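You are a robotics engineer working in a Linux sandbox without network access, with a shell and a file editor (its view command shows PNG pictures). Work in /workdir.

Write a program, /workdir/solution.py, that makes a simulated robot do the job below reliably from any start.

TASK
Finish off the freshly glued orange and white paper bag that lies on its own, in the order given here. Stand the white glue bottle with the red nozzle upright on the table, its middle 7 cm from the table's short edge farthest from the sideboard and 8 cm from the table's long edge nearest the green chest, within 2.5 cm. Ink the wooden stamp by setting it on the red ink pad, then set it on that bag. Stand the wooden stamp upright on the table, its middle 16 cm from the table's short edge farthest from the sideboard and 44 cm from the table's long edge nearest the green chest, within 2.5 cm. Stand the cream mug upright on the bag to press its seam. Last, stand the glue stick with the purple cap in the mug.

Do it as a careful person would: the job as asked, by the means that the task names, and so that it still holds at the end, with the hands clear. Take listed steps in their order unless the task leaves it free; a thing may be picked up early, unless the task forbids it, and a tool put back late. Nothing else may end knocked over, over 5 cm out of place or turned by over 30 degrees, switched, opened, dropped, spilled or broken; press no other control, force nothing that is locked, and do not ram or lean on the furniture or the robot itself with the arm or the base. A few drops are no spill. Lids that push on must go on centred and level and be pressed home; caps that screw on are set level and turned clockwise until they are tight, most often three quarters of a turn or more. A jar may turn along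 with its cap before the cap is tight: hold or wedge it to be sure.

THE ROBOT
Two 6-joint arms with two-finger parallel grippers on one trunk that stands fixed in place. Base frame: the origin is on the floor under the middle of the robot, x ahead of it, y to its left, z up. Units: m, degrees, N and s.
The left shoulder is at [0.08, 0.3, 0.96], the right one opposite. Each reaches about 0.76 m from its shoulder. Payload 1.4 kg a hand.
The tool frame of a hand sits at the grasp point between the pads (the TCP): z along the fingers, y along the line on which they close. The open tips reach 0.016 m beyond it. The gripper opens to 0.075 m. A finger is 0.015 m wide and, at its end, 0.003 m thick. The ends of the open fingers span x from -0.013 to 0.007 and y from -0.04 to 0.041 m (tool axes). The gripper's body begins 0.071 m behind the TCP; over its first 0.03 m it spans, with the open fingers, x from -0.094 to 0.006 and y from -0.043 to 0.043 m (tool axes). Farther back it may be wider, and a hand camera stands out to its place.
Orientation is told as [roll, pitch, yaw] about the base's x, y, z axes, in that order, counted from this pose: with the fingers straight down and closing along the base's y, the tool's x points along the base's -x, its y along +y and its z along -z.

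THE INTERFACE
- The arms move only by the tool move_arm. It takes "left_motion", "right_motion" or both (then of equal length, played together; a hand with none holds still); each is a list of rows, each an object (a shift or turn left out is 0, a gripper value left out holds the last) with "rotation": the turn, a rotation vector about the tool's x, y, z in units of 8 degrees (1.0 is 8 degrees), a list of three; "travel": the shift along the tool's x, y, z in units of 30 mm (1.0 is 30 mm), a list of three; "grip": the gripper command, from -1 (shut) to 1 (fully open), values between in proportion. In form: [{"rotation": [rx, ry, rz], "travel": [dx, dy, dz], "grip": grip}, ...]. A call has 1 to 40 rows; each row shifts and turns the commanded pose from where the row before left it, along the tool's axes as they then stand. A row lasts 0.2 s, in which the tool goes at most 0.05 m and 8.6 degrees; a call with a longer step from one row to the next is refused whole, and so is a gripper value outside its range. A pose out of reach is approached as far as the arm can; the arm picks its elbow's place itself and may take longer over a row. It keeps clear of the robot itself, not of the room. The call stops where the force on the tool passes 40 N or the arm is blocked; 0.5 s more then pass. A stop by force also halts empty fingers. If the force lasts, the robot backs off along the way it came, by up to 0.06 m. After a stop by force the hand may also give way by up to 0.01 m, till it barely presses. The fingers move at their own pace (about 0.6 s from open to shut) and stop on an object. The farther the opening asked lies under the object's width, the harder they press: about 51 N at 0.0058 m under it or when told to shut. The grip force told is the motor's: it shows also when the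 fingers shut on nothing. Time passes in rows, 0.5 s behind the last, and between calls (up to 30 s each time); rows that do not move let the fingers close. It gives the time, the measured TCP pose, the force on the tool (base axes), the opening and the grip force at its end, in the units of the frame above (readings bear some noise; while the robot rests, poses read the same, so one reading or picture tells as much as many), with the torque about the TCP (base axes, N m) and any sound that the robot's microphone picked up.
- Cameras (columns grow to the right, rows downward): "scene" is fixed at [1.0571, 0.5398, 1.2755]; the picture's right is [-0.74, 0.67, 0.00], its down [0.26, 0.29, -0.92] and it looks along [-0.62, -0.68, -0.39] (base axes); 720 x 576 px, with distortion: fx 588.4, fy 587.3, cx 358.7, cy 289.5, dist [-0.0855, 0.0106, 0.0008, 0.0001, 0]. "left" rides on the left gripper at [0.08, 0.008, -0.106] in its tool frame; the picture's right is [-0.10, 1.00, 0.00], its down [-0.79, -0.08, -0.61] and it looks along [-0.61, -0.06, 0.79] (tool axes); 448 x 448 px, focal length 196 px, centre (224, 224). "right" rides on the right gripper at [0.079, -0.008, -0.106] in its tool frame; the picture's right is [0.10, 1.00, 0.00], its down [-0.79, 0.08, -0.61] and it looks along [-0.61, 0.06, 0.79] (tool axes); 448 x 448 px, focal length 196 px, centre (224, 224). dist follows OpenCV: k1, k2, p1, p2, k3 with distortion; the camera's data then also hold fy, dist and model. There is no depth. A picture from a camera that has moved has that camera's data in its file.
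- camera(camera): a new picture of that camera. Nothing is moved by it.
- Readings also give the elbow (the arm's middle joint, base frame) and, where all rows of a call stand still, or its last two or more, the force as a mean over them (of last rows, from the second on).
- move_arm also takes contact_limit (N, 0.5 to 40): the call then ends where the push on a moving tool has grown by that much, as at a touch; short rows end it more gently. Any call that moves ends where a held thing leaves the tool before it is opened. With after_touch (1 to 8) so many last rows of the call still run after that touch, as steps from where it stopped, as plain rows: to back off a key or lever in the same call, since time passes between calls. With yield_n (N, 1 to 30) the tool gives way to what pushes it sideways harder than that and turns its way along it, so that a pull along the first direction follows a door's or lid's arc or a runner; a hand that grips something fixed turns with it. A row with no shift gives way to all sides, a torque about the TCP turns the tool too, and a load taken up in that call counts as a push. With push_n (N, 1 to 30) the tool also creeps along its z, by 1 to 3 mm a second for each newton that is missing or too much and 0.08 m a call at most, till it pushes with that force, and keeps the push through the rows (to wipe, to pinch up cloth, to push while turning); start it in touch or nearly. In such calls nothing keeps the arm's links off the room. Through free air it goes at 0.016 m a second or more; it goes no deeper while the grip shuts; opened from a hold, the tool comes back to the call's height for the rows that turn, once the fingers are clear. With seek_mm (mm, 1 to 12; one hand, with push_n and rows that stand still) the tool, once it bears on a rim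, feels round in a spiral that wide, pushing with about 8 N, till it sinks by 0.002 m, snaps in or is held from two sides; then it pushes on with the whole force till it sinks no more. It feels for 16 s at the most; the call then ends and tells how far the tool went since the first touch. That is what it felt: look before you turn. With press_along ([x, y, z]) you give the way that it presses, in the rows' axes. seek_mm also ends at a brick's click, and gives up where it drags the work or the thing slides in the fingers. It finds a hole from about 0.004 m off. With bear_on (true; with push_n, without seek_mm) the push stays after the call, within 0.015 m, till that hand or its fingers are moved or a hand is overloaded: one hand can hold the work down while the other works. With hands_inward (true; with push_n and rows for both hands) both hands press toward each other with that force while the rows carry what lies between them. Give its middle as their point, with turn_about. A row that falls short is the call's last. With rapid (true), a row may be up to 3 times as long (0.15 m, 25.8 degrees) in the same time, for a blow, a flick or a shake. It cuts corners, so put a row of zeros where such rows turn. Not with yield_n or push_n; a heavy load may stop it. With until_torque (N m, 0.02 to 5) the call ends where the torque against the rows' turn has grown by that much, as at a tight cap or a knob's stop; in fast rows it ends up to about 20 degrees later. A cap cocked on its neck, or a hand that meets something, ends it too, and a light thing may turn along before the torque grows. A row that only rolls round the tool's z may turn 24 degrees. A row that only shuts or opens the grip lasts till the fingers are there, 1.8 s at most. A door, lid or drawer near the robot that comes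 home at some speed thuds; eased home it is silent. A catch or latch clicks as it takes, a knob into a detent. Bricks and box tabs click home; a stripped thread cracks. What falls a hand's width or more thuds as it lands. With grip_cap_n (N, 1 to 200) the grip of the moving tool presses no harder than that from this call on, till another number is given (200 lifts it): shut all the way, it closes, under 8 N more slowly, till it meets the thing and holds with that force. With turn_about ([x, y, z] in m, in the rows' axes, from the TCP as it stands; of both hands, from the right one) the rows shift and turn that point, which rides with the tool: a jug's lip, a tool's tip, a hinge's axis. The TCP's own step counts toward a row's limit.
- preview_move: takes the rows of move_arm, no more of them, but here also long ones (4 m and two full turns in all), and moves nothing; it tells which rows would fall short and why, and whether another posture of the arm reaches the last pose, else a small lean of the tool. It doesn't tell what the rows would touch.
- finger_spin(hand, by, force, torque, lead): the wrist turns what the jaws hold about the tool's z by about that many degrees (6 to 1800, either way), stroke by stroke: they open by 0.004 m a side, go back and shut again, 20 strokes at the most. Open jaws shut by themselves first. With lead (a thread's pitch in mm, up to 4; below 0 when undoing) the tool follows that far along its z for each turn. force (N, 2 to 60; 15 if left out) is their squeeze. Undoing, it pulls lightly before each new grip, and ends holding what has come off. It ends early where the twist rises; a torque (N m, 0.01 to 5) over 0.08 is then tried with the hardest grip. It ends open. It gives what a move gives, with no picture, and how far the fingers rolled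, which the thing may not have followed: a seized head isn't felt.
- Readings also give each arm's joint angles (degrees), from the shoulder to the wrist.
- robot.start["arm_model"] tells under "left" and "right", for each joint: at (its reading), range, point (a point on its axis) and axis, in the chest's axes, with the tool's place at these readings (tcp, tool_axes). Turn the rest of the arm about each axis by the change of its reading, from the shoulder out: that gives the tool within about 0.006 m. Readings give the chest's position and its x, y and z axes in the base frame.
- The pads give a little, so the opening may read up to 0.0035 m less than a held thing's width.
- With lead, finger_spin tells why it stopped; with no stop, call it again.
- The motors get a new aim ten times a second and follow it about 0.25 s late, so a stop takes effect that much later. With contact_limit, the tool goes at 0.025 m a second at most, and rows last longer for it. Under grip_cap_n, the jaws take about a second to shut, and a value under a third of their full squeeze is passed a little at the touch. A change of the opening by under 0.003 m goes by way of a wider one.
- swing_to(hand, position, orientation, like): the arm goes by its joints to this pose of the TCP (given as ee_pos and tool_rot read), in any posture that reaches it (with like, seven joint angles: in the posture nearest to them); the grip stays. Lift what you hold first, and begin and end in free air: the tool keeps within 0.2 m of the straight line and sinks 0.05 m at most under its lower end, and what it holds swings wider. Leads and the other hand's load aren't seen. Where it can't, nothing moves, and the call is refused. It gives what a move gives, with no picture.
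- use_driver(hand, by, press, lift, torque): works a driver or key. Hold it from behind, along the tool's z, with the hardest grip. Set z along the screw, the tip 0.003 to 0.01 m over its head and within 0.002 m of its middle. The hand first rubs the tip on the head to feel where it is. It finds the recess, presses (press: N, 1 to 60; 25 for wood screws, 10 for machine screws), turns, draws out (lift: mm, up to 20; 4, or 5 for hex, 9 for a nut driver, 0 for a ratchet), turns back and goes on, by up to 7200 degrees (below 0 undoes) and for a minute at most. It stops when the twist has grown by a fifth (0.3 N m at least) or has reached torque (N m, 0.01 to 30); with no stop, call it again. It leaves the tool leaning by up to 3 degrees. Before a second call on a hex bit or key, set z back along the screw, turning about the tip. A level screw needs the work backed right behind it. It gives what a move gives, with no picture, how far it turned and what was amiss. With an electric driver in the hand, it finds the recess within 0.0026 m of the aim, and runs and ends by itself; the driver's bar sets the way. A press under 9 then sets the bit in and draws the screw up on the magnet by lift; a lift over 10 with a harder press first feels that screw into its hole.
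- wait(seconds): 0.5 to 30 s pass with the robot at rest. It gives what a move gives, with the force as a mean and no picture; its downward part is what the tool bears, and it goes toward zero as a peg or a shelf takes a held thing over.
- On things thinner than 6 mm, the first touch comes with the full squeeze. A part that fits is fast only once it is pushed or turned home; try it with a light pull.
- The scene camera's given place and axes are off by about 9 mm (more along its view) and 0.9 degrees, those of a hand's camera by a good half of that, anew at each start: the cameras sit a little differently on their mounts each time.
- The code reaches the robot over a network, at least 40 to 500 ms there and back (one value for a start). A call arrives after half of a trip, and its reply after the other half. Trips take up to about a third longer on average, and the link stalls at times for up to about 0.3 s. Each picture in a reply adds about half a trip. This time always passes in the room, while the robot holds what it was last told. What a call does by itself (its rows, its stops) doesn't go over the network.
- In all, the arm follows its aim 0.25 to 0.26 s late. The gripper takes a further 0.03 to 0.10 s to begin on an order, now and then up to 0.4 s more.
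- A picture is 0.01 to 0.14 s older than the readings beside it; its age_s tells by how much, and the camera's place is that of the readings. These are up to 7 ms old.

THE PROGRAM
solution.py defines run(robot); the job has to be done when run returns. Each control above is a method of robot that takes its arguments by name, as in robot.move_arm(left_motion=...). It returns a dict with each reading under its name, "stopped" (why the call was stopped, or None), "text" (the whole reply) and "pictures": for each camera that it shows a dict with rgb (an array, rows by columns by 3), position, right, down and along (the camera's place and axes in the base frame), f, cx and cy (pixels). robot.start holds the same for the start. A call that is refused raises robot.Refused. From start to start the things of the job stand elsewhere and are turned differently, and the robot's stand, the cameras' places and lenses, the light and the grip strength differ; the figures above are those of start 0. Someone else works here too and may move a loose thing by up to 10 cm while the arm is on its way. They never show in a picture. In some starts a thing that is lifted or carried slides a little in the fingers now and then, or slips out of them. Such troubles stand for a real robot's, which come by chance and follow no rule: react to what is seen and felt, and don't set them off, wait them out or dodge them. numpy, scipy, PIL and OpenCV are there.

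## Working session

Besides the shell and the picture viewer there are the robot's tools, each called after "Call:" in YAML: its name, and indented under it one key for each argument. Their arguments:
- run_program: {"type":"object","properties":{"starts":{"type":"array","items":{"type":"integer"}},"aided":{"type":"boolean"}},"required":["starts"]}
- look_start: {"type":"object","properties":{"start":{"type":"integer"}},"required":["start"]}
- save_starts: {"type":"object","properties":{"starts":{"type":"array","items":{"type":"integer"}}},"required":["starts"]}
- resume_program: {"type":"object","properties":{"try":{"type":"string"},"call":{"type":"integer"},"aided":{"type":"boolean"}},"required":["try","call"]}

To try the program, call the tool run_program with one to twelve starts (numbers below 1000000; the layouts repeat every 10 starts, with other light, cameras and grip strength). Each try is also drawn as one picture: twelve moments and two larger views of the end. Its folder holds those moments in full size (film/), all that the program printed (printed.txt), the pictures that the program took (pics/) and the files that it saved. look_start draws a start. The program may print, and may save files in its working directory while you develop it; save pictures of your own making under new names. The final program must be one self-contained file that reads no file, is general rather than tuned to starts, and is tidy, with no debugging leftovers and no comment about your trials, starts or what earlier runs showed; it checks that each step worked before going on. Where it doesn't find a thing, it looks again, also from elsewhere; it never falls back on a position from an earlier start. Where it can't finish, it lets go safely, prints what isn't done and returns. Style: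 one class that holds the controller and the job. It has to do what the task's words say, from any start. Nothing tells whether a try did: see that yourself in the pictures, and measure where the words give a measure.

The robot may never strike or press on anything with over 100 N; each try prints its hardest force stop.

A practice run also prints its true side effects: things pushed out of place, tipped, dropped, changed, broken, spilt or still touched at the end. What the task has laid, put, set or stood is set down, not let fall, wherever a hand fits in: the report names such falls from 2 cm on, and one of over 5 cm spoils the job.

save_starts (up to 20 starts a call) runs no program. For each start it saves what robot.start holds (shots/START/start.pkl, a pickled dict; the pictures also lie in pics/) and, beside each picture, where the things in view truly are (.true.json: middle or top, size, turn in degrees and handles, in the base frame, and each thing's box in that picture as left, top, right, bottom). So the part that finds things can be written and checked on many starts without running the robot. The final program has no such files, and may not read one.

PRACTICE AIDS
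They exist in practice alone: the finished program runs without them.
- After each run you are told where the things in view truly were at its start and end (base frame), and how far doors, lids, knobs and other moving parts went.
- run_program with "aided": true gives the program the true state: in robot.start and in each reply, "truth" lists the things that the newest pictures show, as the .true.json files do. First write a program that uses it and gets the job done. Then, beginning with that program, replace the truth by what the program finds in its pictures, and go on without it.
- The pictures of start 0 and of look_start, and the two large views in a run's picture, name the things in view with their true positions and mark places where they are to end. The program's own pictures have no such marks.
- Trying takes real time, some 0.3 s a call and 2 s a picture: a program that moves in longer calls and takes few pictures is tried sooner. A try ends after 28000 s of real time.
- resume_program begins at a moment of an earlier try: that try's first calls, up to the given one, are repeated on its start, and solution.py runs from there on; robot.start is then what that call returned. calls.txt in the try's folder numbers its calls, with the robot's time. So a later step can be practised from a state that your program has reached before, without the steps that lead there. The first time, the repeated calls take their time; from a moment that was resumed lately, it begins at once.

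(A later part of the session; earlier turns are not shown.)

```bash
        inner = cv2.erode(cloth, np.ones((3, 3)))

        def mean(values, sigma):
            return self.blur(values * inner, sigma) / (self.blur(inner, sigma) + 1e-4)

        pattern = []
        for values, sigma, weight in ((redness, 7, 1.0), (np.log(light), 3, 0.6)):
            detail = mean(values, 1) - mean(values, sigma)
            pattern.append(weight * inner * np.clip(detail / np.sqrt(mean(detail ** 2, 7) + 2e-5), -2, 2))
        return Record(seen=seen, cloth=cloth, inner=inner, layout=cloth - other, pattern=np.stack(pattern, -1),
                      orange=seen & (warmth > 0.12) & (redness > 0.05))

    def update_reference(self):
        plans = [self.plan_view(view) for view in self.scenes]
        count = sum(plan.inner for plan in plans)
        self.reference = Record(pattern=sum(plan.pattern for plan in plans) / np.maximum(count, 1)[..., None],
                                inner=np.minimum(count, 1), change=self.error[:6].copy(),
                                layout=np.clip(sum(plan.layout for plan in plans), -1, 1))

    def correlate(self, plan, reach, with_layout=False):
        """For patches of a plan view: how well each fits the reference at shifts of up to reach cells.

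        The check repeats; the layout of cloth and other things tells which repeat is the right one.
        """
        half, reference = 10, self.reference
        size, span = (2 * half + 1,) * 2, half + reach
        cover = cv2.blur(plan.inner * cv2.blur(reference.inner, (reach, reach)), size)
        known = cv2.blur(np.abs(plan.layout * reference.layout), size)
        own_energy, energy = (plan.pattern ** 2).sum(-1), (reference.pattern ** 2).sum(-1)
        points, fits = [], []
        for i, j in itertools.product(*(range(span, length - span, 12) for length in cover.shape)):
            if cover[i, j] < 0.35 and not (with_layout and known[i, j] > 0.5):
                continue
            patch = np.s_[i - half:i + half + 1, j - half:j + half + 1]
            window = np.s_[i - span:i + span + 1, j - span:j + span + 1]

            def slide(fixed, moving):
                return cv2.matchTemplate(fixed[window], moving[patch], cv2.TM_CCORR)

            fit = slide(reference.pattern, plan.pattern) / np.sqrt(
                (slide(energy, plan.inner) + 25) * (slide(reference.inner, own_energy) + 25))
            fits.append(fit + 0.7 * slide(reference.layout, plan.layout) / np.prod(size) if with_layout else fit)
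            weight = plan.inner[patch] * reference.inner[patch] + 1e-3
            points.append((GRID[patch] * weight[..., None]).sum((0, 1), float) / weight.sum(dtype=float))
        return np.reshape(points, (-1, 3)), np.reshape(fits, (-1, 2 * reach + 1, 2 * reach + 1))

    def search_view(self, view):
        """Tries the displacements that the calibration still leaves open and takes the one that fits best."""
        effects = np.zeros((6, len(self.error)))
        effects[:, view.arm.errors] = view.effects
        scene = self.scenes[0]
        ahead = self.on_table(view, view.centre * np.array([[0.5, 0.2], [1.5, 0.2], [1, 0.6]]))
        effects -= np.linalg.lstsq(self.plane_motion(view, ahead).reshape(6, 6),
                                   self.plane_motion(scene, ahead).reshape(6, 6), rcond=1e-2)[0] @ np.eye(6, len(self.error))
        root = np.linalg.cholesky(effects @ self.error_covariance @ effects.T + np.diag((1.5 * VIEW_SPREAD) ** 2))
        spread = np.linalg.norm(self.plane_motion(view, ahead) @ root, axis=2).mean()
        reach = int(np.clip(3 * spread / CELL, 7, 32))
        points, fits = self.correlate(self.plan_view(view), reach, with_layout=True)
        if len(points) < 8:
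            return 0
        motion = self.plane_motion(view, points) @ root / CELL
        patches = np.arange(len(points))[:, None]

        def score(tries):
            cells = np.clip(np.rint(motion @ tries.T).astype(int) + reach, 0, 2 * reach)
            return fits[patches, cells[:, 0], cells[:, 1]].sum(0) - 0.2 * (tries ** 2).sum(1)

        tries = self.random.normal(size=(30 * reach ** 2, 6))
        tries = tries[np.argsort(-score(tries))[:3 * reach]]
        step = np.linalg.cholesky(np.linalg.inv(np.einsum("kai,kaj->ij", motion, motion) / len(points) / 6 + 2 * np.eye(6)))
        for size in np.geomspace(0.8, 0.1, 10):
            near = tries[:, None] + size * self.random.normal(size=(len(tries), 40, 6)) @ step.T
            near[:, 0] = tries
            scores = score(near.reshape(-1, 6)).reshape(len(tries), -1)
            tries, scores = near[np.arange(len(tries)), scores.argmax(1)], scores.max(1)
        best = tries[scores.argmax()]
        rivals = np.linalg.norm(motion @ (tries - best).T, axis=1).mean(0) > 6
        view.change = view.change + root @ best
        self.place_view(view)
        return scores.max() - scores[rivals].max(initial=0)

    def match_view(self, view):
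        """Pairs the view's pixels with the scene camera's where both show the same bit of cloth."""
        reach, own, theirs = 4, [], []
        for point, fit in zip(*self.correlate(self.plan_view(view), reach)):
            i, j = np.unravel_index(fit.argmax(), fit.shape)
            if fit[i, j] > 0.55 and 0 < min(i, j) and max(i, j) < 2 * reach:
                before, after = fit[[i - 1, i], [j, j - 1]], fit[[i + 1, i], [j, j + 1]]
                peak = (i, j) + (after - before) / (4 * fit[i, j] - 2 * after - 2 * before + 1e-9)
                own.append(point)
                theirs.append(point + CELL * np.r_[peak - reach, 0])
        if len(own) < 8:
            return False
        scene = Record(**{**vars(self.scenes[0]), "change": self.reference.change})
        self.place_view(scene)
        view.pairs = self.project(view, np.array(own))[0], self.project(scene, np.array(theirs))[0]
        return True

    def adjust(self):
        """Fits the scene camera's, the arms' and each picture's errors to all pixel pairs."""
        count = len(self.error)
        for _ in range(5):
            normal, pull, views = np.diag(self.error_spread ** -2.0), -self.error / self.error_spread ** 2, []
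            for view in self.matched:
                own, theirs = self.on_table(view, view.pairs[0]), self.on_table(self.scenes[0], view.pairs[1])
                rows = np.zeros((2 * len(own) + 6, 6 + count))
                rows[:-6, :6] = self.plane_motion(view, own).reshape(-1, 6)
                rows[:-6, 6:12] = -self.plane_motion(self.scenes[0], theirs).reshape(-1, 6)
                rows[-6:, :6], rows[-6:, 6 + view.arm.errors] = np.eye(6), -view.effects
                gaps, residual = (theirs - own)[:, :2], view.change - view.effects @ self.error[view.arm.errors]
                if view.fresh:
                    trust = np.ones(len(gaps))
                else:
                    trust = 1 / (1 + (gaps ** 2).sum(1) / 0.002 ** 2)
                view.fresh = False
                weights = np.r_[np.repeat(trust, 2) / 0.0015 ** 2, VIEW_SPREAD ** -2.0]
                block, side = rows.T @ (rows * weights[:, None]), rows.T @ (weights * np.r_[gaps.ravel(), -residual])
                inverse = np.linalg.inv(block[:6, :6])
                normal += block[6:, 6:] - block[6:, :6] @ inverse @ block[:6, 6:]
                pull += side[6:] - block[6:, :6] @ inverse @ side[:6]
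                views.append((view, inverse @ side[:6], inverse @ block[:6, 6:]))
            self.error_covariance = np.linalg.inv(normal)
            step = self.error_covariance @ pull
            self.error += step
            for view, alone, coupling in views:
                view.change = view.change + alone - coupling @ step
            for view in self.scenes:
                view.change = self.error[:6].copy()
            for view in self.matched + self.scenes:
                self.place_view(view)
        if np.abs(self.error[:6] - self.reference.change).max() > 0.0005:
            self.update_reference()

    def locate_view(self, view):
        """Adds a hand picture to the calibration, if its cloth can be matched beyond doubt."""
        arm = view.arm
        view.change = view.effects @ self.error[arm.errors]
        self.place_view(view)
        expected = view.change
        if self.search_view(view) > 1.5 and self.match_view(view):
            view.fresh = True
            self.matched.append(view)
            self.adjust()
            arm.residual = view.read[:3, 3], view.change - view.effects @ self.error[arm.errors]
            return True
        view.change = expected
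        self.place_view(view)
        return False

    def calibrate_mount(self, arm, views):
        """Finds how the camera sits on the hand from the open fingers' outlines."""
        fingers = Record(name="fingers", parts=self.gripper_parts(views[0].opening), middle=np.zeros(3))
        fixed = [Record(**{**vars(view), "pose": np.linalg.inv(self.pose((0, 0, 0))) @ arm.given_mount, "free": np.ones_like(view.free)})
                 for view in views]
        start = self.shifted(np.eye(4), -arm.given_mount[:3, 3])
        for view in fixed:
            view.pose = start @ view.pose
        pose, quality = self.fit(fingers, start, fixed, [0.004] * 3 + [0.006] * 3, reach=0.012, centre=np.zeros(3))
        arm.mount = np.linalg.inv(pose) @ start @ arm.given_mount
        return quality

    def calibrate(self, views):
        """Calibrates on the given hand pictures, beginning with the one that matches most clearly."""
        for arm in self.arms.values():
            self.calibrate_mount(arm, [view for view in views if view.arm is arm])
        self.update_reference()
        clarity = []
        for view in views:
            self.place_view(view)
            clarity.append(self.search_view(view))
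        waiting = [views[i] for i in np.argsort(clarity)[::-1]]
        for _ in range(2):
            waiting = [view for view in waiting if not self.locate_view(view)]
        for view in self.matched:
            self.match_view(view)
        self.adjust()
        for view in waiting:
            view.change = view.effects @ self.error[view.arm.errors]
            self.place_view(view)
        return clarity

E
cat > dev/p3.py <<'E'
    # ------------------------------------------------------------------ finding things

    def colour(self, view, name):
        """How much each pixel looks like the named material (0 to 1); "shades" is for finding edges."""
        if not view.colours:
            level = np.log(self.blur(view.rgb, 0.6) + 6)
            red, yellow = level[..., 0] - level[..., 1], level[..., 1] - level[..., 2]
            view.colours["shades"] = np.stack([level.max(-1), 2 * red, 2 * yellow], -1)
        if name not in view.colours:
            light, red, yellow = np.moveaxis(view.colours["shades"] / (1, 2, 2), -1, 0)

            def band(values, low, high, soft=0.06):
                return np.clip(np.minimum(values - low, high - values) / soft + 0.5, 0, 1)

            def white():
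                pale = np.maximum(band(yellow, 0.09, 0.7) * band(light, 3.6, 9, 0.3), band(light, 4.95, 9, 0.25))
                return band(red, -0.1, 0.17) * band(yellow, -0.08, 0.7) * pale

            view.colours[name] = {
                "white": white,
                "cream": lambda: band(red, -0.03, 0.19) * band(yellow, 0.085, 0.46) * band(light, 3.5, 9, 0.3),
                "wood": lambda: band(red, 0.2, 0.55) * band(yellow, 0.27, 0.75),
                "purple": lambda: band(red, 0.08, 0.65) * band(yellow, -1, -0.2, 0.1),
                "red": lambda: band(red, 0.65, 9, 0.2) * band(yellow, -0.25, 0.4),
                "ink": lambda: band(red, 0.4, 1.1, 0.1) * band(yellow, -0.1, 0.22),
                "paper": lambda: np.maximum(white(), band(red, 0.05, 0.75) * band(yellow, 0.2, 9)),
                "steel": lambda: band(red, -0.08, 0.3) * band(yellow, -0.08, 0.36) * band(light, 0, 4.7, 0.6),
            }[name]().astype(np.float32)
        return view.colours[name]

    def unhidden(self, view, thing, pose):
        """The view's free pixels, less those where other known things stand in front of this one."""
        free, eye = view.free, view.pose[:3, 3]
        if thing.name in self.things:
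            distance = np.linalg.norm(self.apply(pose, thing.middle)[0] - eye)
            for other in self.things.values():
                if other is thing or other.pose is None or len(other.rests) == 1:
                    continue
                if len(thing.rests) == 1 or np.linalg.norm(self.apply(other.pose, other.middle)[0] - eye) < distance:
                    free = free * (1 - cv2.dilate(self.silhouette(view, other.parts, other.pose), np.ones((3, 3))))
        return free

    def outline(self, view, thing, pose, free):
        """Points on the thing's visible outline: in space, in the picture, outward normals and colours."""
        mask, found = self.silhouette(view, thing.parts, pose).astype(np.float32), []
        for part in thing.parts:
            corners = self.apply(pose, part.corners)
            pixels, depth = self.project(view, corners)
            if part.colour is None or depth.min() < 0.01:
                continue
            hull = cv2.convexHull(pixels.astype(np.float32), returnPoints=False)[:, 0]
            sides = pixels[np.roll(hull, -1)] - pixels[hull]
            lengths = np.linalg.norm(sides, axis=1) + 1e-9
            marks = np.arange(0.5, lengths.sum(), max(2.5, lengths.sum() / 150))
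            side = np.searchsorted(np.cumsum(lengths), marks)
            share = ((np.cumsum(lengths)[side] - marks) / lengths[side])[:, None]
            points = share * corners[hull[side]] + (1 - share) * corners[np.roll(hull, -1)[side]]
            normals = sides[side, ::-1] * (1, -1) / lengths[side, None]
            pixels = self.project(view, points)[0]
            if len(points):
                beside = pixels[:, None] + normals[:, None] * np.array([[2.0], [-2.0]])
                keep = (self.sample(mask, beside)[:, 0] < 0.5) & (self.sample(free, beside).min(1) > 0.9)
                if keep.any():
                    found.append((points[keep], pixels[keep], normals[keep], part.colour))
        return found

    def edge_profiles(self, view, pixels, normals, colour, reach):
        """At half-pixel steps along each normal: how much the picture looks like the rim of that material."""
        steps = np.arange(-reach - 4, reach + 4.1, 0.5)
        places = pixels[:, None] + normals[:, None] * steps[:, None]
        inside = self.sample(np.ones_like(view.free), places) > 0.99
        along = normals[:, None, ::-1] * (1, -1)
        shades = sum(self.sample(self.colour(view, "shades"), places + k * along) for k in (-1, 0, 1)) / 3
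        member = cv2.blur(self.sample(self.colour(view, colour), places), (5, 1))
        change = np.linalg.norm(shades[:, 9:-7] - shades[:, 7:-9], axis=-1) * inside[:, 11:-5] * inside[:, 5:-11]
        return steps[8:-8], change / (change + 0.15) * (0.1 + member[:, 3:-13]) * (1 - 0.5 * member[:, 13:-3]), change

    def fit(self, thing, pose, views, spread, reach=0.008, centre=None):
        """Moves the thing's outline onto the edges in the views; spread tells how far it may have to go."""
        start, spread = pose, np.array(spread)
        frees = [self.unhidden(view, thing, pose) for view in views]
        for distance in np.geomspace(reach, 0.0015, 6):
            rows, gaps, weights = [], [], []
            for view, free in zip(views, frees):
                for points, pixels, normals, colour in self.outline(view, thing, pose, free):
                    depth = self.project(view, points)[1]
                    span = int(np.clip(distance * view.focal[0] / np.median(depth), 2, 24))
                    steps, profiles, change = self.edge_profiles(view, pixels, normals, colour, span)
                    best = np.clip((profiles * np.exp(-0.5 * (steps / span) ** 2)).argmax(1), 2, len(steps) - 3)
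                    around = best[:, None] + np.arange(-2, 3)
                    sharp = np.take_along_axis(change, around, 1) ** 3 + 1e-12
                    gaps.append((steps[around] * sharp).sum(1) / sharp.sum(1))
                    slope = np.stack([((self.project(view, points + 1e-4 * axis)[0] - pixels) * normals).sum(1)
                                      for axis in np.eye(3)], 1) / 1e-4
                    rows.append((slope[:, None] @ self.point_motion(points, pose[:3, 3] if centre is None else centre))[:, 0])
                    weights.append((profiles[np.arange(len(best)), best] ** 2, np.full(len(best), 0.6 + 0.2 * span)))
            if not rows:
                return start, None
            rows, gaps = np.concatenate(rows), np.concatenate(gaps)
            weights, tolerance = np.concatenate(weights, 1)
            moved, step = self.difference(pose, start), np.zeros(6)
            for widening in (3, 2, 1, 1, 1):
                trust = weights / (1 + ((gaps - rows @ step) / (widening * tolerance)) ** 2) ** 2 / tolerance ** 2
                step = np.linalg.solve(rows.T @ (rows * trust[:, None]) + np.diag(spread ** -2.0),
                                       rows.T @ (trust * gaps) - moved / spread ** 2)
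            pose = self.displaced(pose, step)
        return pose, self.agreement(thing, pose, views, frees)

    def agreement(self, thing, pose, views, frees):
        """How well the thing at this pose agrees with the views (0 to 1); None if too little of it shows."""
        scores, weights = [], []
        for view, free in zip(views, frees):
            edges = [self.edge_profiles(view, pixels, normals, colour, 1)[1].max(1)
                     for _, pixels, normals, colour in self.outline(view, thing, pose, free)]
            if sum(map(len, edges)) < 12:
                continue
            matches, shares = [], []
            for part in thing.parts:
                area = self.silhouette(view, [part], pose) * free
                if part.colour and area.sum() > 8:
                    matches.append((area * self.colour(view, part.colour)).sum() / area.sum())
                    shares.append(np.sqrt(area.sum()))
            if matches:
                edges = np.concatenate(edges)
                scores.append(np.clip(edges / 0.35, 0, 1).mean() * np.average(matches, weights=shares))
                weights.append(np.sqrt(len(edges)))
        return np.average(scores, weights=weights) if scores else None

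    def colour_votes(self, views, colour, points):
        """For points (n x m x 3): the share of the views in which each has that colour."""
        votes, seen = 0, 0.3
        for view in views:
            pixels = self.project(view, points.astype(np.float32))[0]
            free = self.sample(view.free, pixels)
            votes, seen = votes + free * self.sample(self.colour(view, colour), pixels), seen + free
        return votes / seen

    def candidates(self, thing, views, near=None):
        """The resting poses in which the thing's colours agree best with the views."""
        flat = len(thing.rests) == 1
        places = GRID[::3, ::3].astype(float)
        allowed = np.ones(places.shape[:2], bool)
        if self.table is not None:
            allowed = (self.apply(np.linalg.inv(self.table), places)[..., :2] > -0.02).all(-1)
        if near is not None:
            allowed &= np.linalg.norm(places[..., :2] - near[:2], axis=-1) < 0.2
        poses, scores = [], []
        for rest in thing.rests:
            key = self.apply(rest, thing.key)[0]
            votes = self.colour_votes(views, thing.probes[-1 if thing.name != "mug" else 0][0], places + key[2] * UP)
            if flat:
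                size = np.ptp(thing.surface[:, :2], axis=0) / (3 * CELL)
                votes = self.blur(votes, size.min() / 4) - 0.8 * self.blur(votes, size.mean() / 1.5)
            else:
                votes = self.blur(votes, 0.7 if thing.name != "mug" else 3)
            peaks = allowed & (votes > cv2.dilate(votes, np.ones((9, 9))) - 0.05)
            spots = places[peaks][np.argsort(-votes[peaks])[:400]]
            turned = self.pose(turn=np.radians(np.arange(0, 180 if flat else 360, 10))[:, None] * UP) @ rest
            turned = self.shifted(turned, -self.apply(turned, thing.key)[:, 0] * (1, 1, 0))
            tries = (self.pose(spots)[:, None] @ turned).reshape(-1, 4, 4)
            if not len(tries):
                continue
            score = np.average([self.colour_votes(views, colour, self.apply(tries, points)).mean(1)
                                for colour, points, _ in thing.probes], 0, [probe[2] for probe in thing.probes])
            if flat:
                around = thing.parts[0].rings[0] + 0.014 * np.sign(thing.parts[0].rings[0])
                around = np.linspace(around, np.roll(around, 1, 0), 4)[1:].reshape(-1, 3)
                around = around[np.unique(np.rint(around / 0.03), axis=0, return_index=True)[1]]
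                score -= self.colour_votes(views, thing.parts[0].colour, self.apply(tries, around)).mean(1)
            chosen = []
            for index in np.argsort(-score):
                middle = self.apply(tries[index], thing.middle)[0]
                if all(np.linalg.norm(middle - other) > 0.02 for other in chosen):
                    chosen.append(middle)
                    poses.append(tries[index])
                    scores.append(score[index])
                if len(chosen) == 4:
                    break
        return [poses[i] for i in np.argsort(scores)[::-1][:7] if scores[i] > 0.55 * max(scores)]

    def fit_resting(self, thing, pose, views):
        """Fits a thing that rests on the table or on something flat; one that lies may also lie askew."""
        level = len(thing.rests) == 1 or pose[2, 2] > 0.99
        return self.fit(thing, pose, views, [0.01, 0.01, 0.0007, 0.003, 0.003, 0.3] if level
                        else [0.01, 0.01, 0.002, 0.03, 0.03, 0.2])

    def search(self, thing, views, near=None):
        """The pose that agrees best with the views, and how well."""
        fits = [self.fit_resting(thing, pose, views) for pose in self.candidates(thing, views, near)]
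        return max(((pose, quality or 0) for pose, quality in fits), key=lambda fit: fit[1], default=(None, 0))

    # ------------------------------------------------------------------ the table

    def find_table(self, views, work):
        """The table's corner by the work: x along the short edge, y along the long edge by the chest.

        The cloth hangs down, so an edge is only taken from cameras that look at it from above the table.
        """
        plans = [self.plan_view(view) for view in views]
        cells = [(GRID[plan.layout > 0][::3, :2], GRID[plan.seen & (plan.layout <= 0)][::3, :2]) for plan in plans]

        def edge(direction):
            inward = np.array([np.cos(direction), np.sin(direction)])
            bins = work[:2] @ inward + np.arange(-0.6, 0, 0.001)
            cloth, bare = np.zeros((2, len(bins) - 1))
            for view, (inside, outside) in zip(views, cells):
                visible = bins[1:] < view.pose[:2, 3] @ inward - 0.005
                for total, points in ((cloth, inside), (bare, outside)):
                    close = np.linalg.norm(points - work[:2], axis=1) < 0.5
                    total += visible * np.histogram(points[close] @ inward, bins)[0]
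            window = np.ones(8)
            within = np.convolve(cloth, window)[7:]
            beyond = np.convolve(cloth, window)[:-7]
            score = np.minimum(within - 2 * beyond, np.convolve(bare, window)[:-7]) - 0.3 * (np.cumsum(cloth) - beyond)
            return score.max(), bins[score.argmax()], inward

        def corner(direction):
            return np.sqrt(max(edge(direction)[0], 0) * max(edge(direction + np.pi / 2)[0], 0))

        direction = max(np.radians(np.arange(-135, 135, 3)), key=corner)
        for step in (0.5, 0.1):
            direction = max(direction + np.radians(np.arange(-5, 6) * step), key=corner)
        edges = edge(direction), edge(direction + np.pi / 2)
        place = sum((offset - EDGE_ROUNDING) * inward for _, offset, inward in edges)
        return self.pose(np.r_[place, TABLE_TOP], direction * UP), min(score for score, _, _ in edges)

E
cat > dev/build.sh <<'E'
#!/bin/bash
cd /workdir/dev; cat p0.py p1.py p2.py p3.py $(ls p4.py p5.py 2>/dev/null) > sol.py
if [ "$1" = log ]; then cat sol.py logtail.py > ../solution.py; elif [ "$1" = final ]; then cp sol.py ../solution.py; fi
E
chmod +x dev/build.sh; dev/build.sh
cat > dev/off.py <<'E'
import sys,time; sys.path.insert(0,'/workdir/dev')
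from lib import load,truth,table,pickle,np,cv2,json
from mont import mont
from sol import *
np.set_printoptions(precision=1,suppress=True,linewidth=200)
def draw(B,view,items,k=1.5):
    im=cv2.resize(view.rgb[...,::-1],None,fx=k,fy=k,interpolation=cv2.INTER_CUBIC)
    for thing,pose in items:
        if pose is None: continue
        for _,px,_,_ in B.outline(view,thing,pose,np.ones_like(view.free)):
            for p in px: cv2.circle(im,np.int32((p*k-.5)*4).tolist(),3,(0,255,0),-1,shift=2)
    return im
def from_log(run,idx):
    log=pickle.load(open(f'/workdir/runs/{run}/log.pkl','rb'))
    B=BagFinisher(Record(start=log[0])); B.scenes=[B.make_view('scene',log[0]['pictures']['scene'])]
    V=[B.make_view(h,log[0]['pictures'][h]) for h in HANDS]
    for i in idx:
        B.reading=log[i]; V.append(B.make_view(log[i]['tag'],log[i]['pictures'][log[i]['tag']]))
    return B,V,log
NAMES={'glue bottle':'glue bottle','stamp':'rubber stamp','mug':'mug','glue stick':'glue stick','ink pad':'ink pad','bag':'folded bag blank'}
def true_pose(T,name):
    t=T[NAMES[name]]; P=BagFinisher.pose; yaw=np.radians(t.get('yaw',0))
    if name=='bag':
        c=np.array(t['corners']); d=c[0]-c[3]; return P(np.r_[c.mean(0)[:2],.752],UP*np.arctan2(d[1],d[0]))
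    if name=='ink pad': return P(t['top'],UP*yaw)
    if name=='glue bottle': return P(t['centre'],UP*yaw)@P(turn=(np.radians(t['tilt']),0,0))@P((0,0,-.0495))
    return P(np.r_[t['centre'][:2],t['foot_top_z'][0]],UP*yaw)@P((-.019*(name=='mug'),0,0))
E
cat > dev/t1.py <<'E'
from off import *
ims=[]
for run,s in(('004_start7',7),('004_start16',16)):
    B,V,log=from_log(run,[3,9,11,17,19,26,29,32]); t=time.time()
    print('clarity',np.array(B.calibrate(V)),'matched',len(B.matched),round(time.time()-t,1))
    print('scene',B.error[:3]*1000,np.degrees(B.error[3:6]))
    for a in B.arms.values():
        d=B.difference(a.mount,a.given_mount); print(a.hand,np.degrees(B.error[a.errors][:10]),B.error[a.errors][10:13]*1000,'mount',d[:3]*1000,np.degrees(d[3:]))
    for v in B.matched: r=v.change-v.effects@B.error[v.arm.errors]; print('  ',len(v.pairs[0]),r[:3]*1000,np.degrees(r[3:]),end=';')
    print()
    T=truth(s); views=V+B.scenes
    t=time.time(); tb,sc=B.find_table(views,true_pose(T,'ink pad')[:3,3]); print('table',(tb[:3,3]-table(s)[0])*1000,np.degrees(np.arctan2(tb[1,0],tb[0,0])),sc,round(time.time()-t,1)); B.table=tb
    for n,th in B.things.items():
        t=time.time(); F=[B.fit_resting(th,p,views) for p in B.candidates(th,views)]; th.pose,q=max(F,key=lambda f:f[1] or 0)
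        d=B.difference(th.pose,true_pose(T,n)); print(n,[round(float(f[1] or 0),2) for f in F],d[:3]*1000,np.degrees(d[3:]),round(time.time()-t,1))
    it=[(t,t.pose) for t in B.things.values()]
    for i in(2,4,8): ims.append(draw(B,V[i],it+[(Record(parts=B.gripper_parts(.075)),V[i].origin)],1.15))
mont(ims,'/workdir/dev/a.png',3)
E
python3 dev/t1.py
```

```text
clarity [15.8 12.5 26.7 17.5 14.3 11.1 12.1  0.2  0.2 14.6] matched 10 11.8
scene [-1.2  8.1  7.7] [-0.4  0.2  0.1]
left [ 1.2  0.4  0.1  1.7  1.5 -0.4  0.   0.   0.3 -0. ] [-1.6  0.4 -0.1] mount [-1.   0.6  3.6] [ 0.3 -0.2 -0.1]
right [ 1.1 -0.   0.5 -0.7  1.1 -1.3 -0.   0.   0.5  0. ] [0.5 0.8 0.2] mount [ 4.7 -1.4 -2.3] [-0. -0.  0.]
   53 [ 0.5 -0.1  0.2] [-0.1 -0.   0. ];   57 [ 0.   0.1 -1.1] [-0.  -0.1 -0.3];   53 [ 0.5 -0.7 -0. ] [-0.2 -0.1  0. ];   79 [ 0.4  1.  -1.2] [0.4 0.1 0.1];   84 [-0.4  1.   0.3] [-0.1 -0.1  0.3];   43 [-0.3 -0.2  0.1] [ 0.1 -0.1 -0. ];   95 [-0.5 -0.2 -0.3] [-0.1  0.1  0. ];   75 [-0.1 -0.8  0.3] [ 0. -0.  0.];   41 [-0.1  0.7  0.5] [-0.  -0.1  0.1];   62 [-0.1 -0.9  0.9] [-0.  -0.  -0.2];
table [-3. 10.  0.] 0.0 222.1 3.1
glue stick [0.55, 0.2, 0.24, 0.24, 0.17, 0.11, 0.11] [-2.6  4.5  1. ] [-0.   0.  75.9] 1.1
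glue bottle [0.35, 0.41, 0.43, 0.3, 0.4, 0.58, 0.39] [-4.8 -8.1  4.3] [89.4 -1.8 -2.6] 1.9
stamp [0.81, 0.41, 0.29, 0.24, 0.28, 0.41, 0.36] [-6.7  6.3  0.6] [0.1 0.  3.1] 1.5
mug [0.91, 0.95, 0.52, 0.96, 0.5, 0.36, 0.35] [-5.   8.2  1.7] [   0.     0.  -177.1] 2.4
ink pad [0.94, 0.87, 0.66] [-9.   2.4 -0.1] [   0.1   -0.  -179.2] 0.3
bag [0.98, 0.56, 0.61, 0.64] [-5.6  1.5  1.3] [ 0.4 -0.3  0.6] 0.4
clarity [16.2  2.3  8.5  0.3 15.2 12.6 16.5  2.1  9.  13.7] matched 10 11.7
scene [22.6  5.7 -3.8] [-0.2 -0.7  0.5]
left [-0.2  0.2  0.5  0.5 -1.   0.2  0.   0.   0.3 -0. ] [-0.7 -0.9  0.3] mount [ 5.2 -1.5 -2.1] [-0.1 -0.1  0.1]
right [ 1.   0.   0.1 -0.2  1.7  2.1  0.   0.1  0.6  0.2] [ 0.8  0.8 -0.6] mount [-1.7  3.5 -0.2] [-0.3 -0.   0.2]
   99 [-0.4 -1.1 -2. ] [0.1 0.1 0. ];   49 [-0.3 -1.   0.3] [-0.1  0.   0.1];   95 [-0.7  1.7  0.1] [-0.1 -0.3 -0.1];   66 [ 1.9  0.4 -0.5] [ 0.4 -0.   0.2];   97 [-1.6 -0.3  1. ] [-0.1 -0.1 -0.2];   67 [-0.9 -0.4  0.4] [ 0.  -0.  -0.3];   33 [ 0.9  0.3 -0.1] [-0.1 -0.2 -0. ];   22 [-0.5 -0.5  0.4] [ 0.1  0.  -0.1];   24 [-0.2  0.  -0.3] [-0.1 -0.1  0. ];   45 [ 1.2  0.7 -0.2] [0.1 0.3 0.1];
table [765.9  12.2   0. ] 90.6 150.0 2.9
glue stick [0.36, 0.2, 0.22, 0.24, 0.2, 0.14, 0.05] [-5.7  4.   0.2] [ -0.   -0.  -29.8] 0.9
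glue bottle [0.31, 0.34, 0.36, 0.4, 0.31, 0.26, 0.35] [131.5 154.9  -0.8] [  0.5   2.4 -42.5] 1.7
stamp [0.65, 0.35, 0.18, 0.32, 0.21, 0.42, 0.18] [-8.1  2.6 -0.1] [ 0.   0.  -1.5] 1.4
mug [0.48, 0.81, 0.52, 0.55, 0.79, 0.41, 0.79] [-7.7  4.3  1.4] [ 0.  -0.  32.7] 2.2
ink pad [0.85, 0.69, 0.52] [-11.5   0.7   0.3] [   0.2    0.  -179.9] 0.3
bag [0.53, 0.66, 0.69, 0.66] [159.3 -35.1   0.9] [ -0.   -0.  -85.2] 0.4
```

View /workdir/dev/a.png

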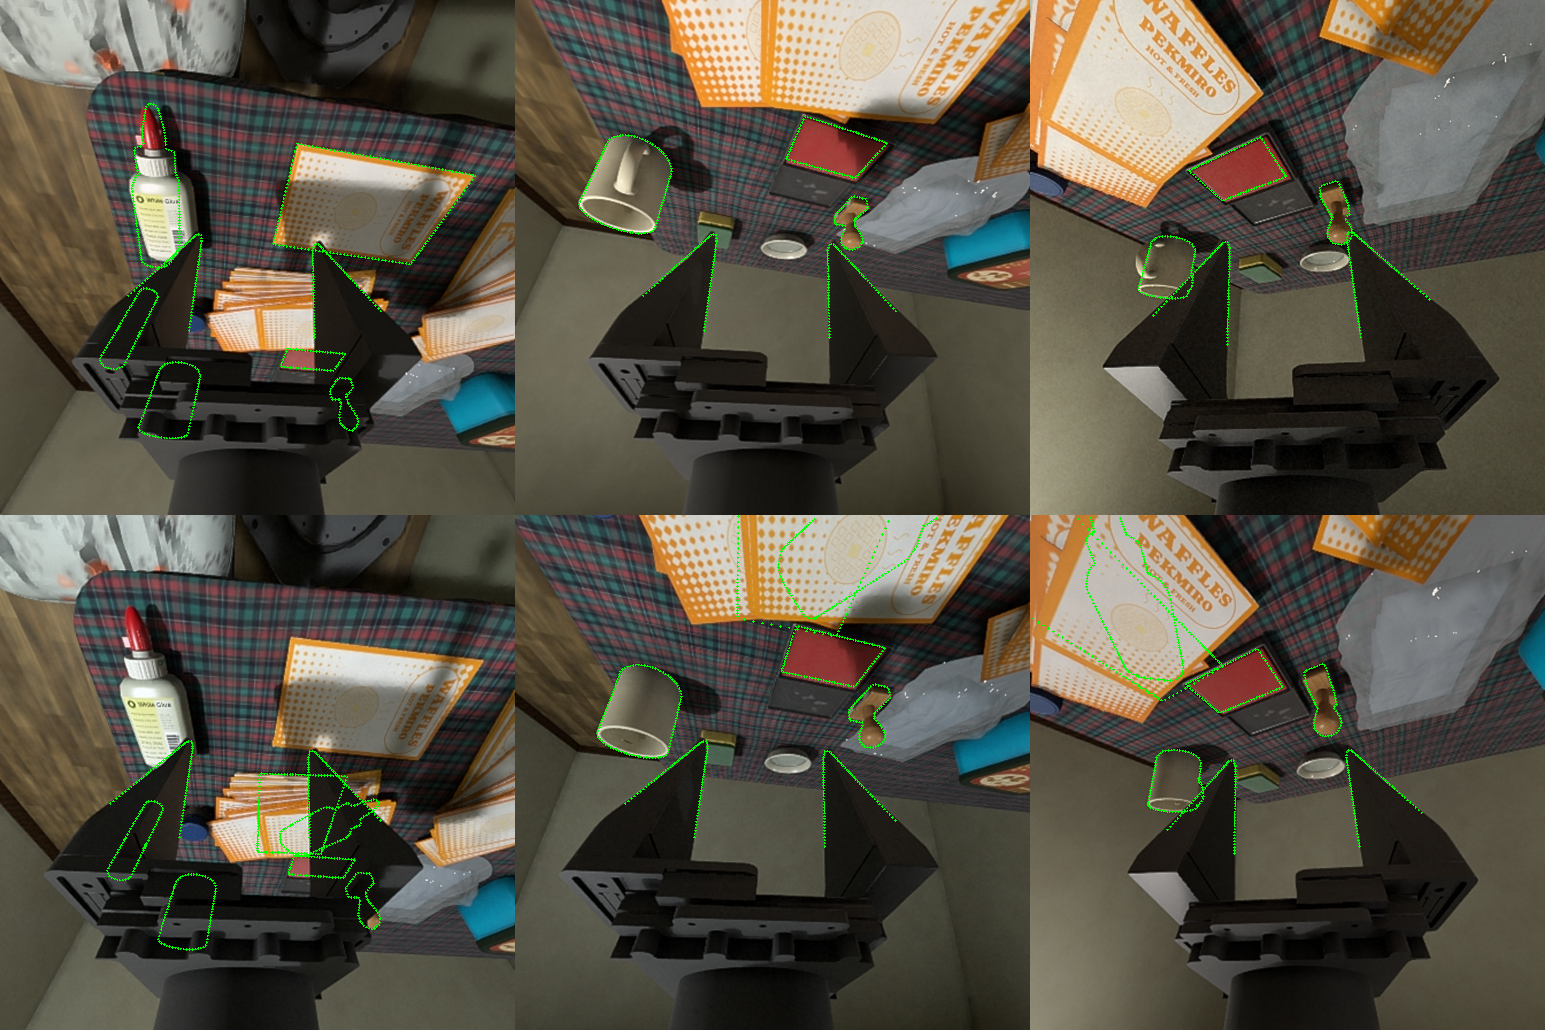

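```bash
cd /workdir; ls dev runs; cat dev/build.sh; cat dev/p0.py
```

```text
dev:
a.png
b.png
build.sh
bundle.py
c.png
elev.py
explore_tail.py
kin.py
lib.py
mont.py
off.py
p0.py
p1.py
p2.py
p3.py
reg.py
sol.py
t1.py

runs:
002_start1
003_start7
004_start16
004_start7
#!/bin/bash
cd /workdir/dev; cat p0.py p1.py p2.py p3.py $(ls p4.py p5.py 2>/dev/null) > sol.py
if [ "$1" = log ]; then cat sol.py logtail.py > ../solution.py; elif [ "$1" = final ]; then cp sol.py ../solution.py; fi
"""Finishes the glued paper bag: bottle up, stamp inked and used, mug on the bag, stick in the mug.

The arms' readings and the cameras' places are only roughly true, so the robot first calibrates
itself by matching the tablecloth between the hand cameras and the scene camera. Things are found
by fitting their shapes to the pictures. Every step is a planned pick and place that is looked at
before, during and after, and is repeated if it did not hold.

Poses are 4 x 4 matrices in the base frame, lengths are in metres and angles in radians.
"""
import itertools
from types import SimpleNamespace as Record

import cv2
import numpy as np
from scipy.spatial import cKDTree
from scipy.spatial.transform import Rotation

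HANDS = ("left", "right")
JOINTS = [0, 1, 3, 4, 5, 6]  # the third of the seven readings belongs to no joint
UP = np.array([0.0, 0.0, 1.0])
FULL_OPENING = 0.075
BEAM = np.array([[-0.05, -0.44, 0.79], [0.168, 0.44, 0.86]])  # the bar that carries the shoulders

TABLE_TOP = 0.75
EDGE_ROUNDING = 0.005  # the cloth curves out of sight this far inside the table's edge
BOTTLE_PLACE = (0.08, 0.07)  # from the long edge by the chest, from the short edge
STAMP_PLACE = (0.44, 0.16)
MUG_FLOOR = 0.008

# Pictures are matched in a plan view: their projection on this grid in the table's plane.
CELL = 0.002
GRID = np.stack(np.meshgrid(np.arange(0.1, 1.0, CELL), np.arange(-0.75, 0.75, CELL), [TABLE_TOP],
                            indexing="ij"), -1)[:, :, 0].astype(np.float32)

# Expected size of the errors that the calibration estimates.
SCENE_SPREAD = [0.007] * 3 + [0.011] * 3  # the scene camera's shift and turn
ARM_SPREAD = [0.025] * 6 + [0.002, 0.003, 0.012, 0.01] + [0.002] * 3 + [0.006] * 3  # offsets, sag, tool
VIEW_SPREAD = np.array([0.0012] * 3 + [0.005] * 3)  # what the arm's model leaves unexplained


class BagFinisher:
    """The controller and the job."""

    def __init__(self, robot):
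        self.robot = robot
        self.reading = dict(robot.start)
        self.random = np.random.default_rng(0)
        self.arms = {hand: self.build_arm(hand) for hand in HANDS}
        self.things = self.build_things()
        self.error_spread = np.array(SCENE_SPREAD + 2 * ARM_SPREAD)
        self.error = np.zeros(len(self.error_spread))
        self.error_covariance = np.diag(self.error_spread ** 2)
        self.scenes = []  # scene pictures, oldest first
        self.matched = []  # hand pictures that the calibration rests on
        self.reference = None  # the scene pictures' plan view
        self.table = None  # pose of the table's corner
        self.cloth = None  # grid cells seen to be bare cloth
        self.clutter = np.zeros((0, 3))  # points on whatever else stands on the table

    # ------------------------------------------------------------------ geometry

    @staticmethod
    def pose(position=(0, 0, 0), turn=(0, 0, 0), axes=None):
        """Poses from positions and either rotation vectors or matrices."""
        if axes is None:
            turn = np.asarray(turn, float)
            axes = Rotation.from_rotvec(turn.reshape(-1, 3)).as_matrix().reshape(turn.shape + (3,))
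        position = np.asarray(position, float)
        pose = np.zeros(np.broadcast_shapes(position.shape[:-1], axes.shape[:-2]) + (4, 4))
        pose[..., :3, :3], pose[..., :3, 3], pose[..., 3, 3] = axes, position, 1
        return pose

    @staticmethod
    def apply(pose, points):
        return points @ np.swapaxes(pose[..., :3, :3], -1, -2) + pose[..., None, :3, 3]

    @staticmethod
    def shifted(pose, shift):
        pose = pose.copy()
        pose[..., :3, 3] += shift
        return pose

    @staticmethod
    def displaced(pose, change):
        """The pose shifted by change[:3] and turned about its own origin by change[3:]."""
        pose = pose.copy()
        pose[:3, :3] = Rotation.from_rotvec(change[3:]).as_matrix() @ pose[:3, :3]
        pose[:3, 3] += change[:3]
        return pose

    @staticmethod
    def difference(target, pose):
        """The change that displaces pose to target."""
        turn = Rotation.from_matrix(target[:3, :3] @ pose[:3, :3].T).as_rotvec()
        return np.r_[target[:3, 3] - pose[:3, 3], turn]

    @staticmethod
    def point_motion(points, centre):
        """How points move with a small shift and a small turn about centre (n x 3 x 6)."""
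        turning = np.cross(np.eye(3), (points - centre)[:, None]).transpose(0, 2, 1)
        return np.concatenate([np.broadcast_to(np.eye(3), turning.shape), turning], 2)

    @staticmethod
    def blur(image, sigma):
        return cv2.GaussianBlur(image.astype(np.float32), (0, 0), sigma)

    @staticmethod
    def sample(image, pixels):
        """The image at these pixel places (rows x columns x 2), zero outside it."""
        pixels = np.clip(pixels - 0.5, -9, 2000).astype(np.float32)
        return cv2.remap(image, pixels[..., 0], pixels[..., 1], cv2.INTER_LINEAR)
```

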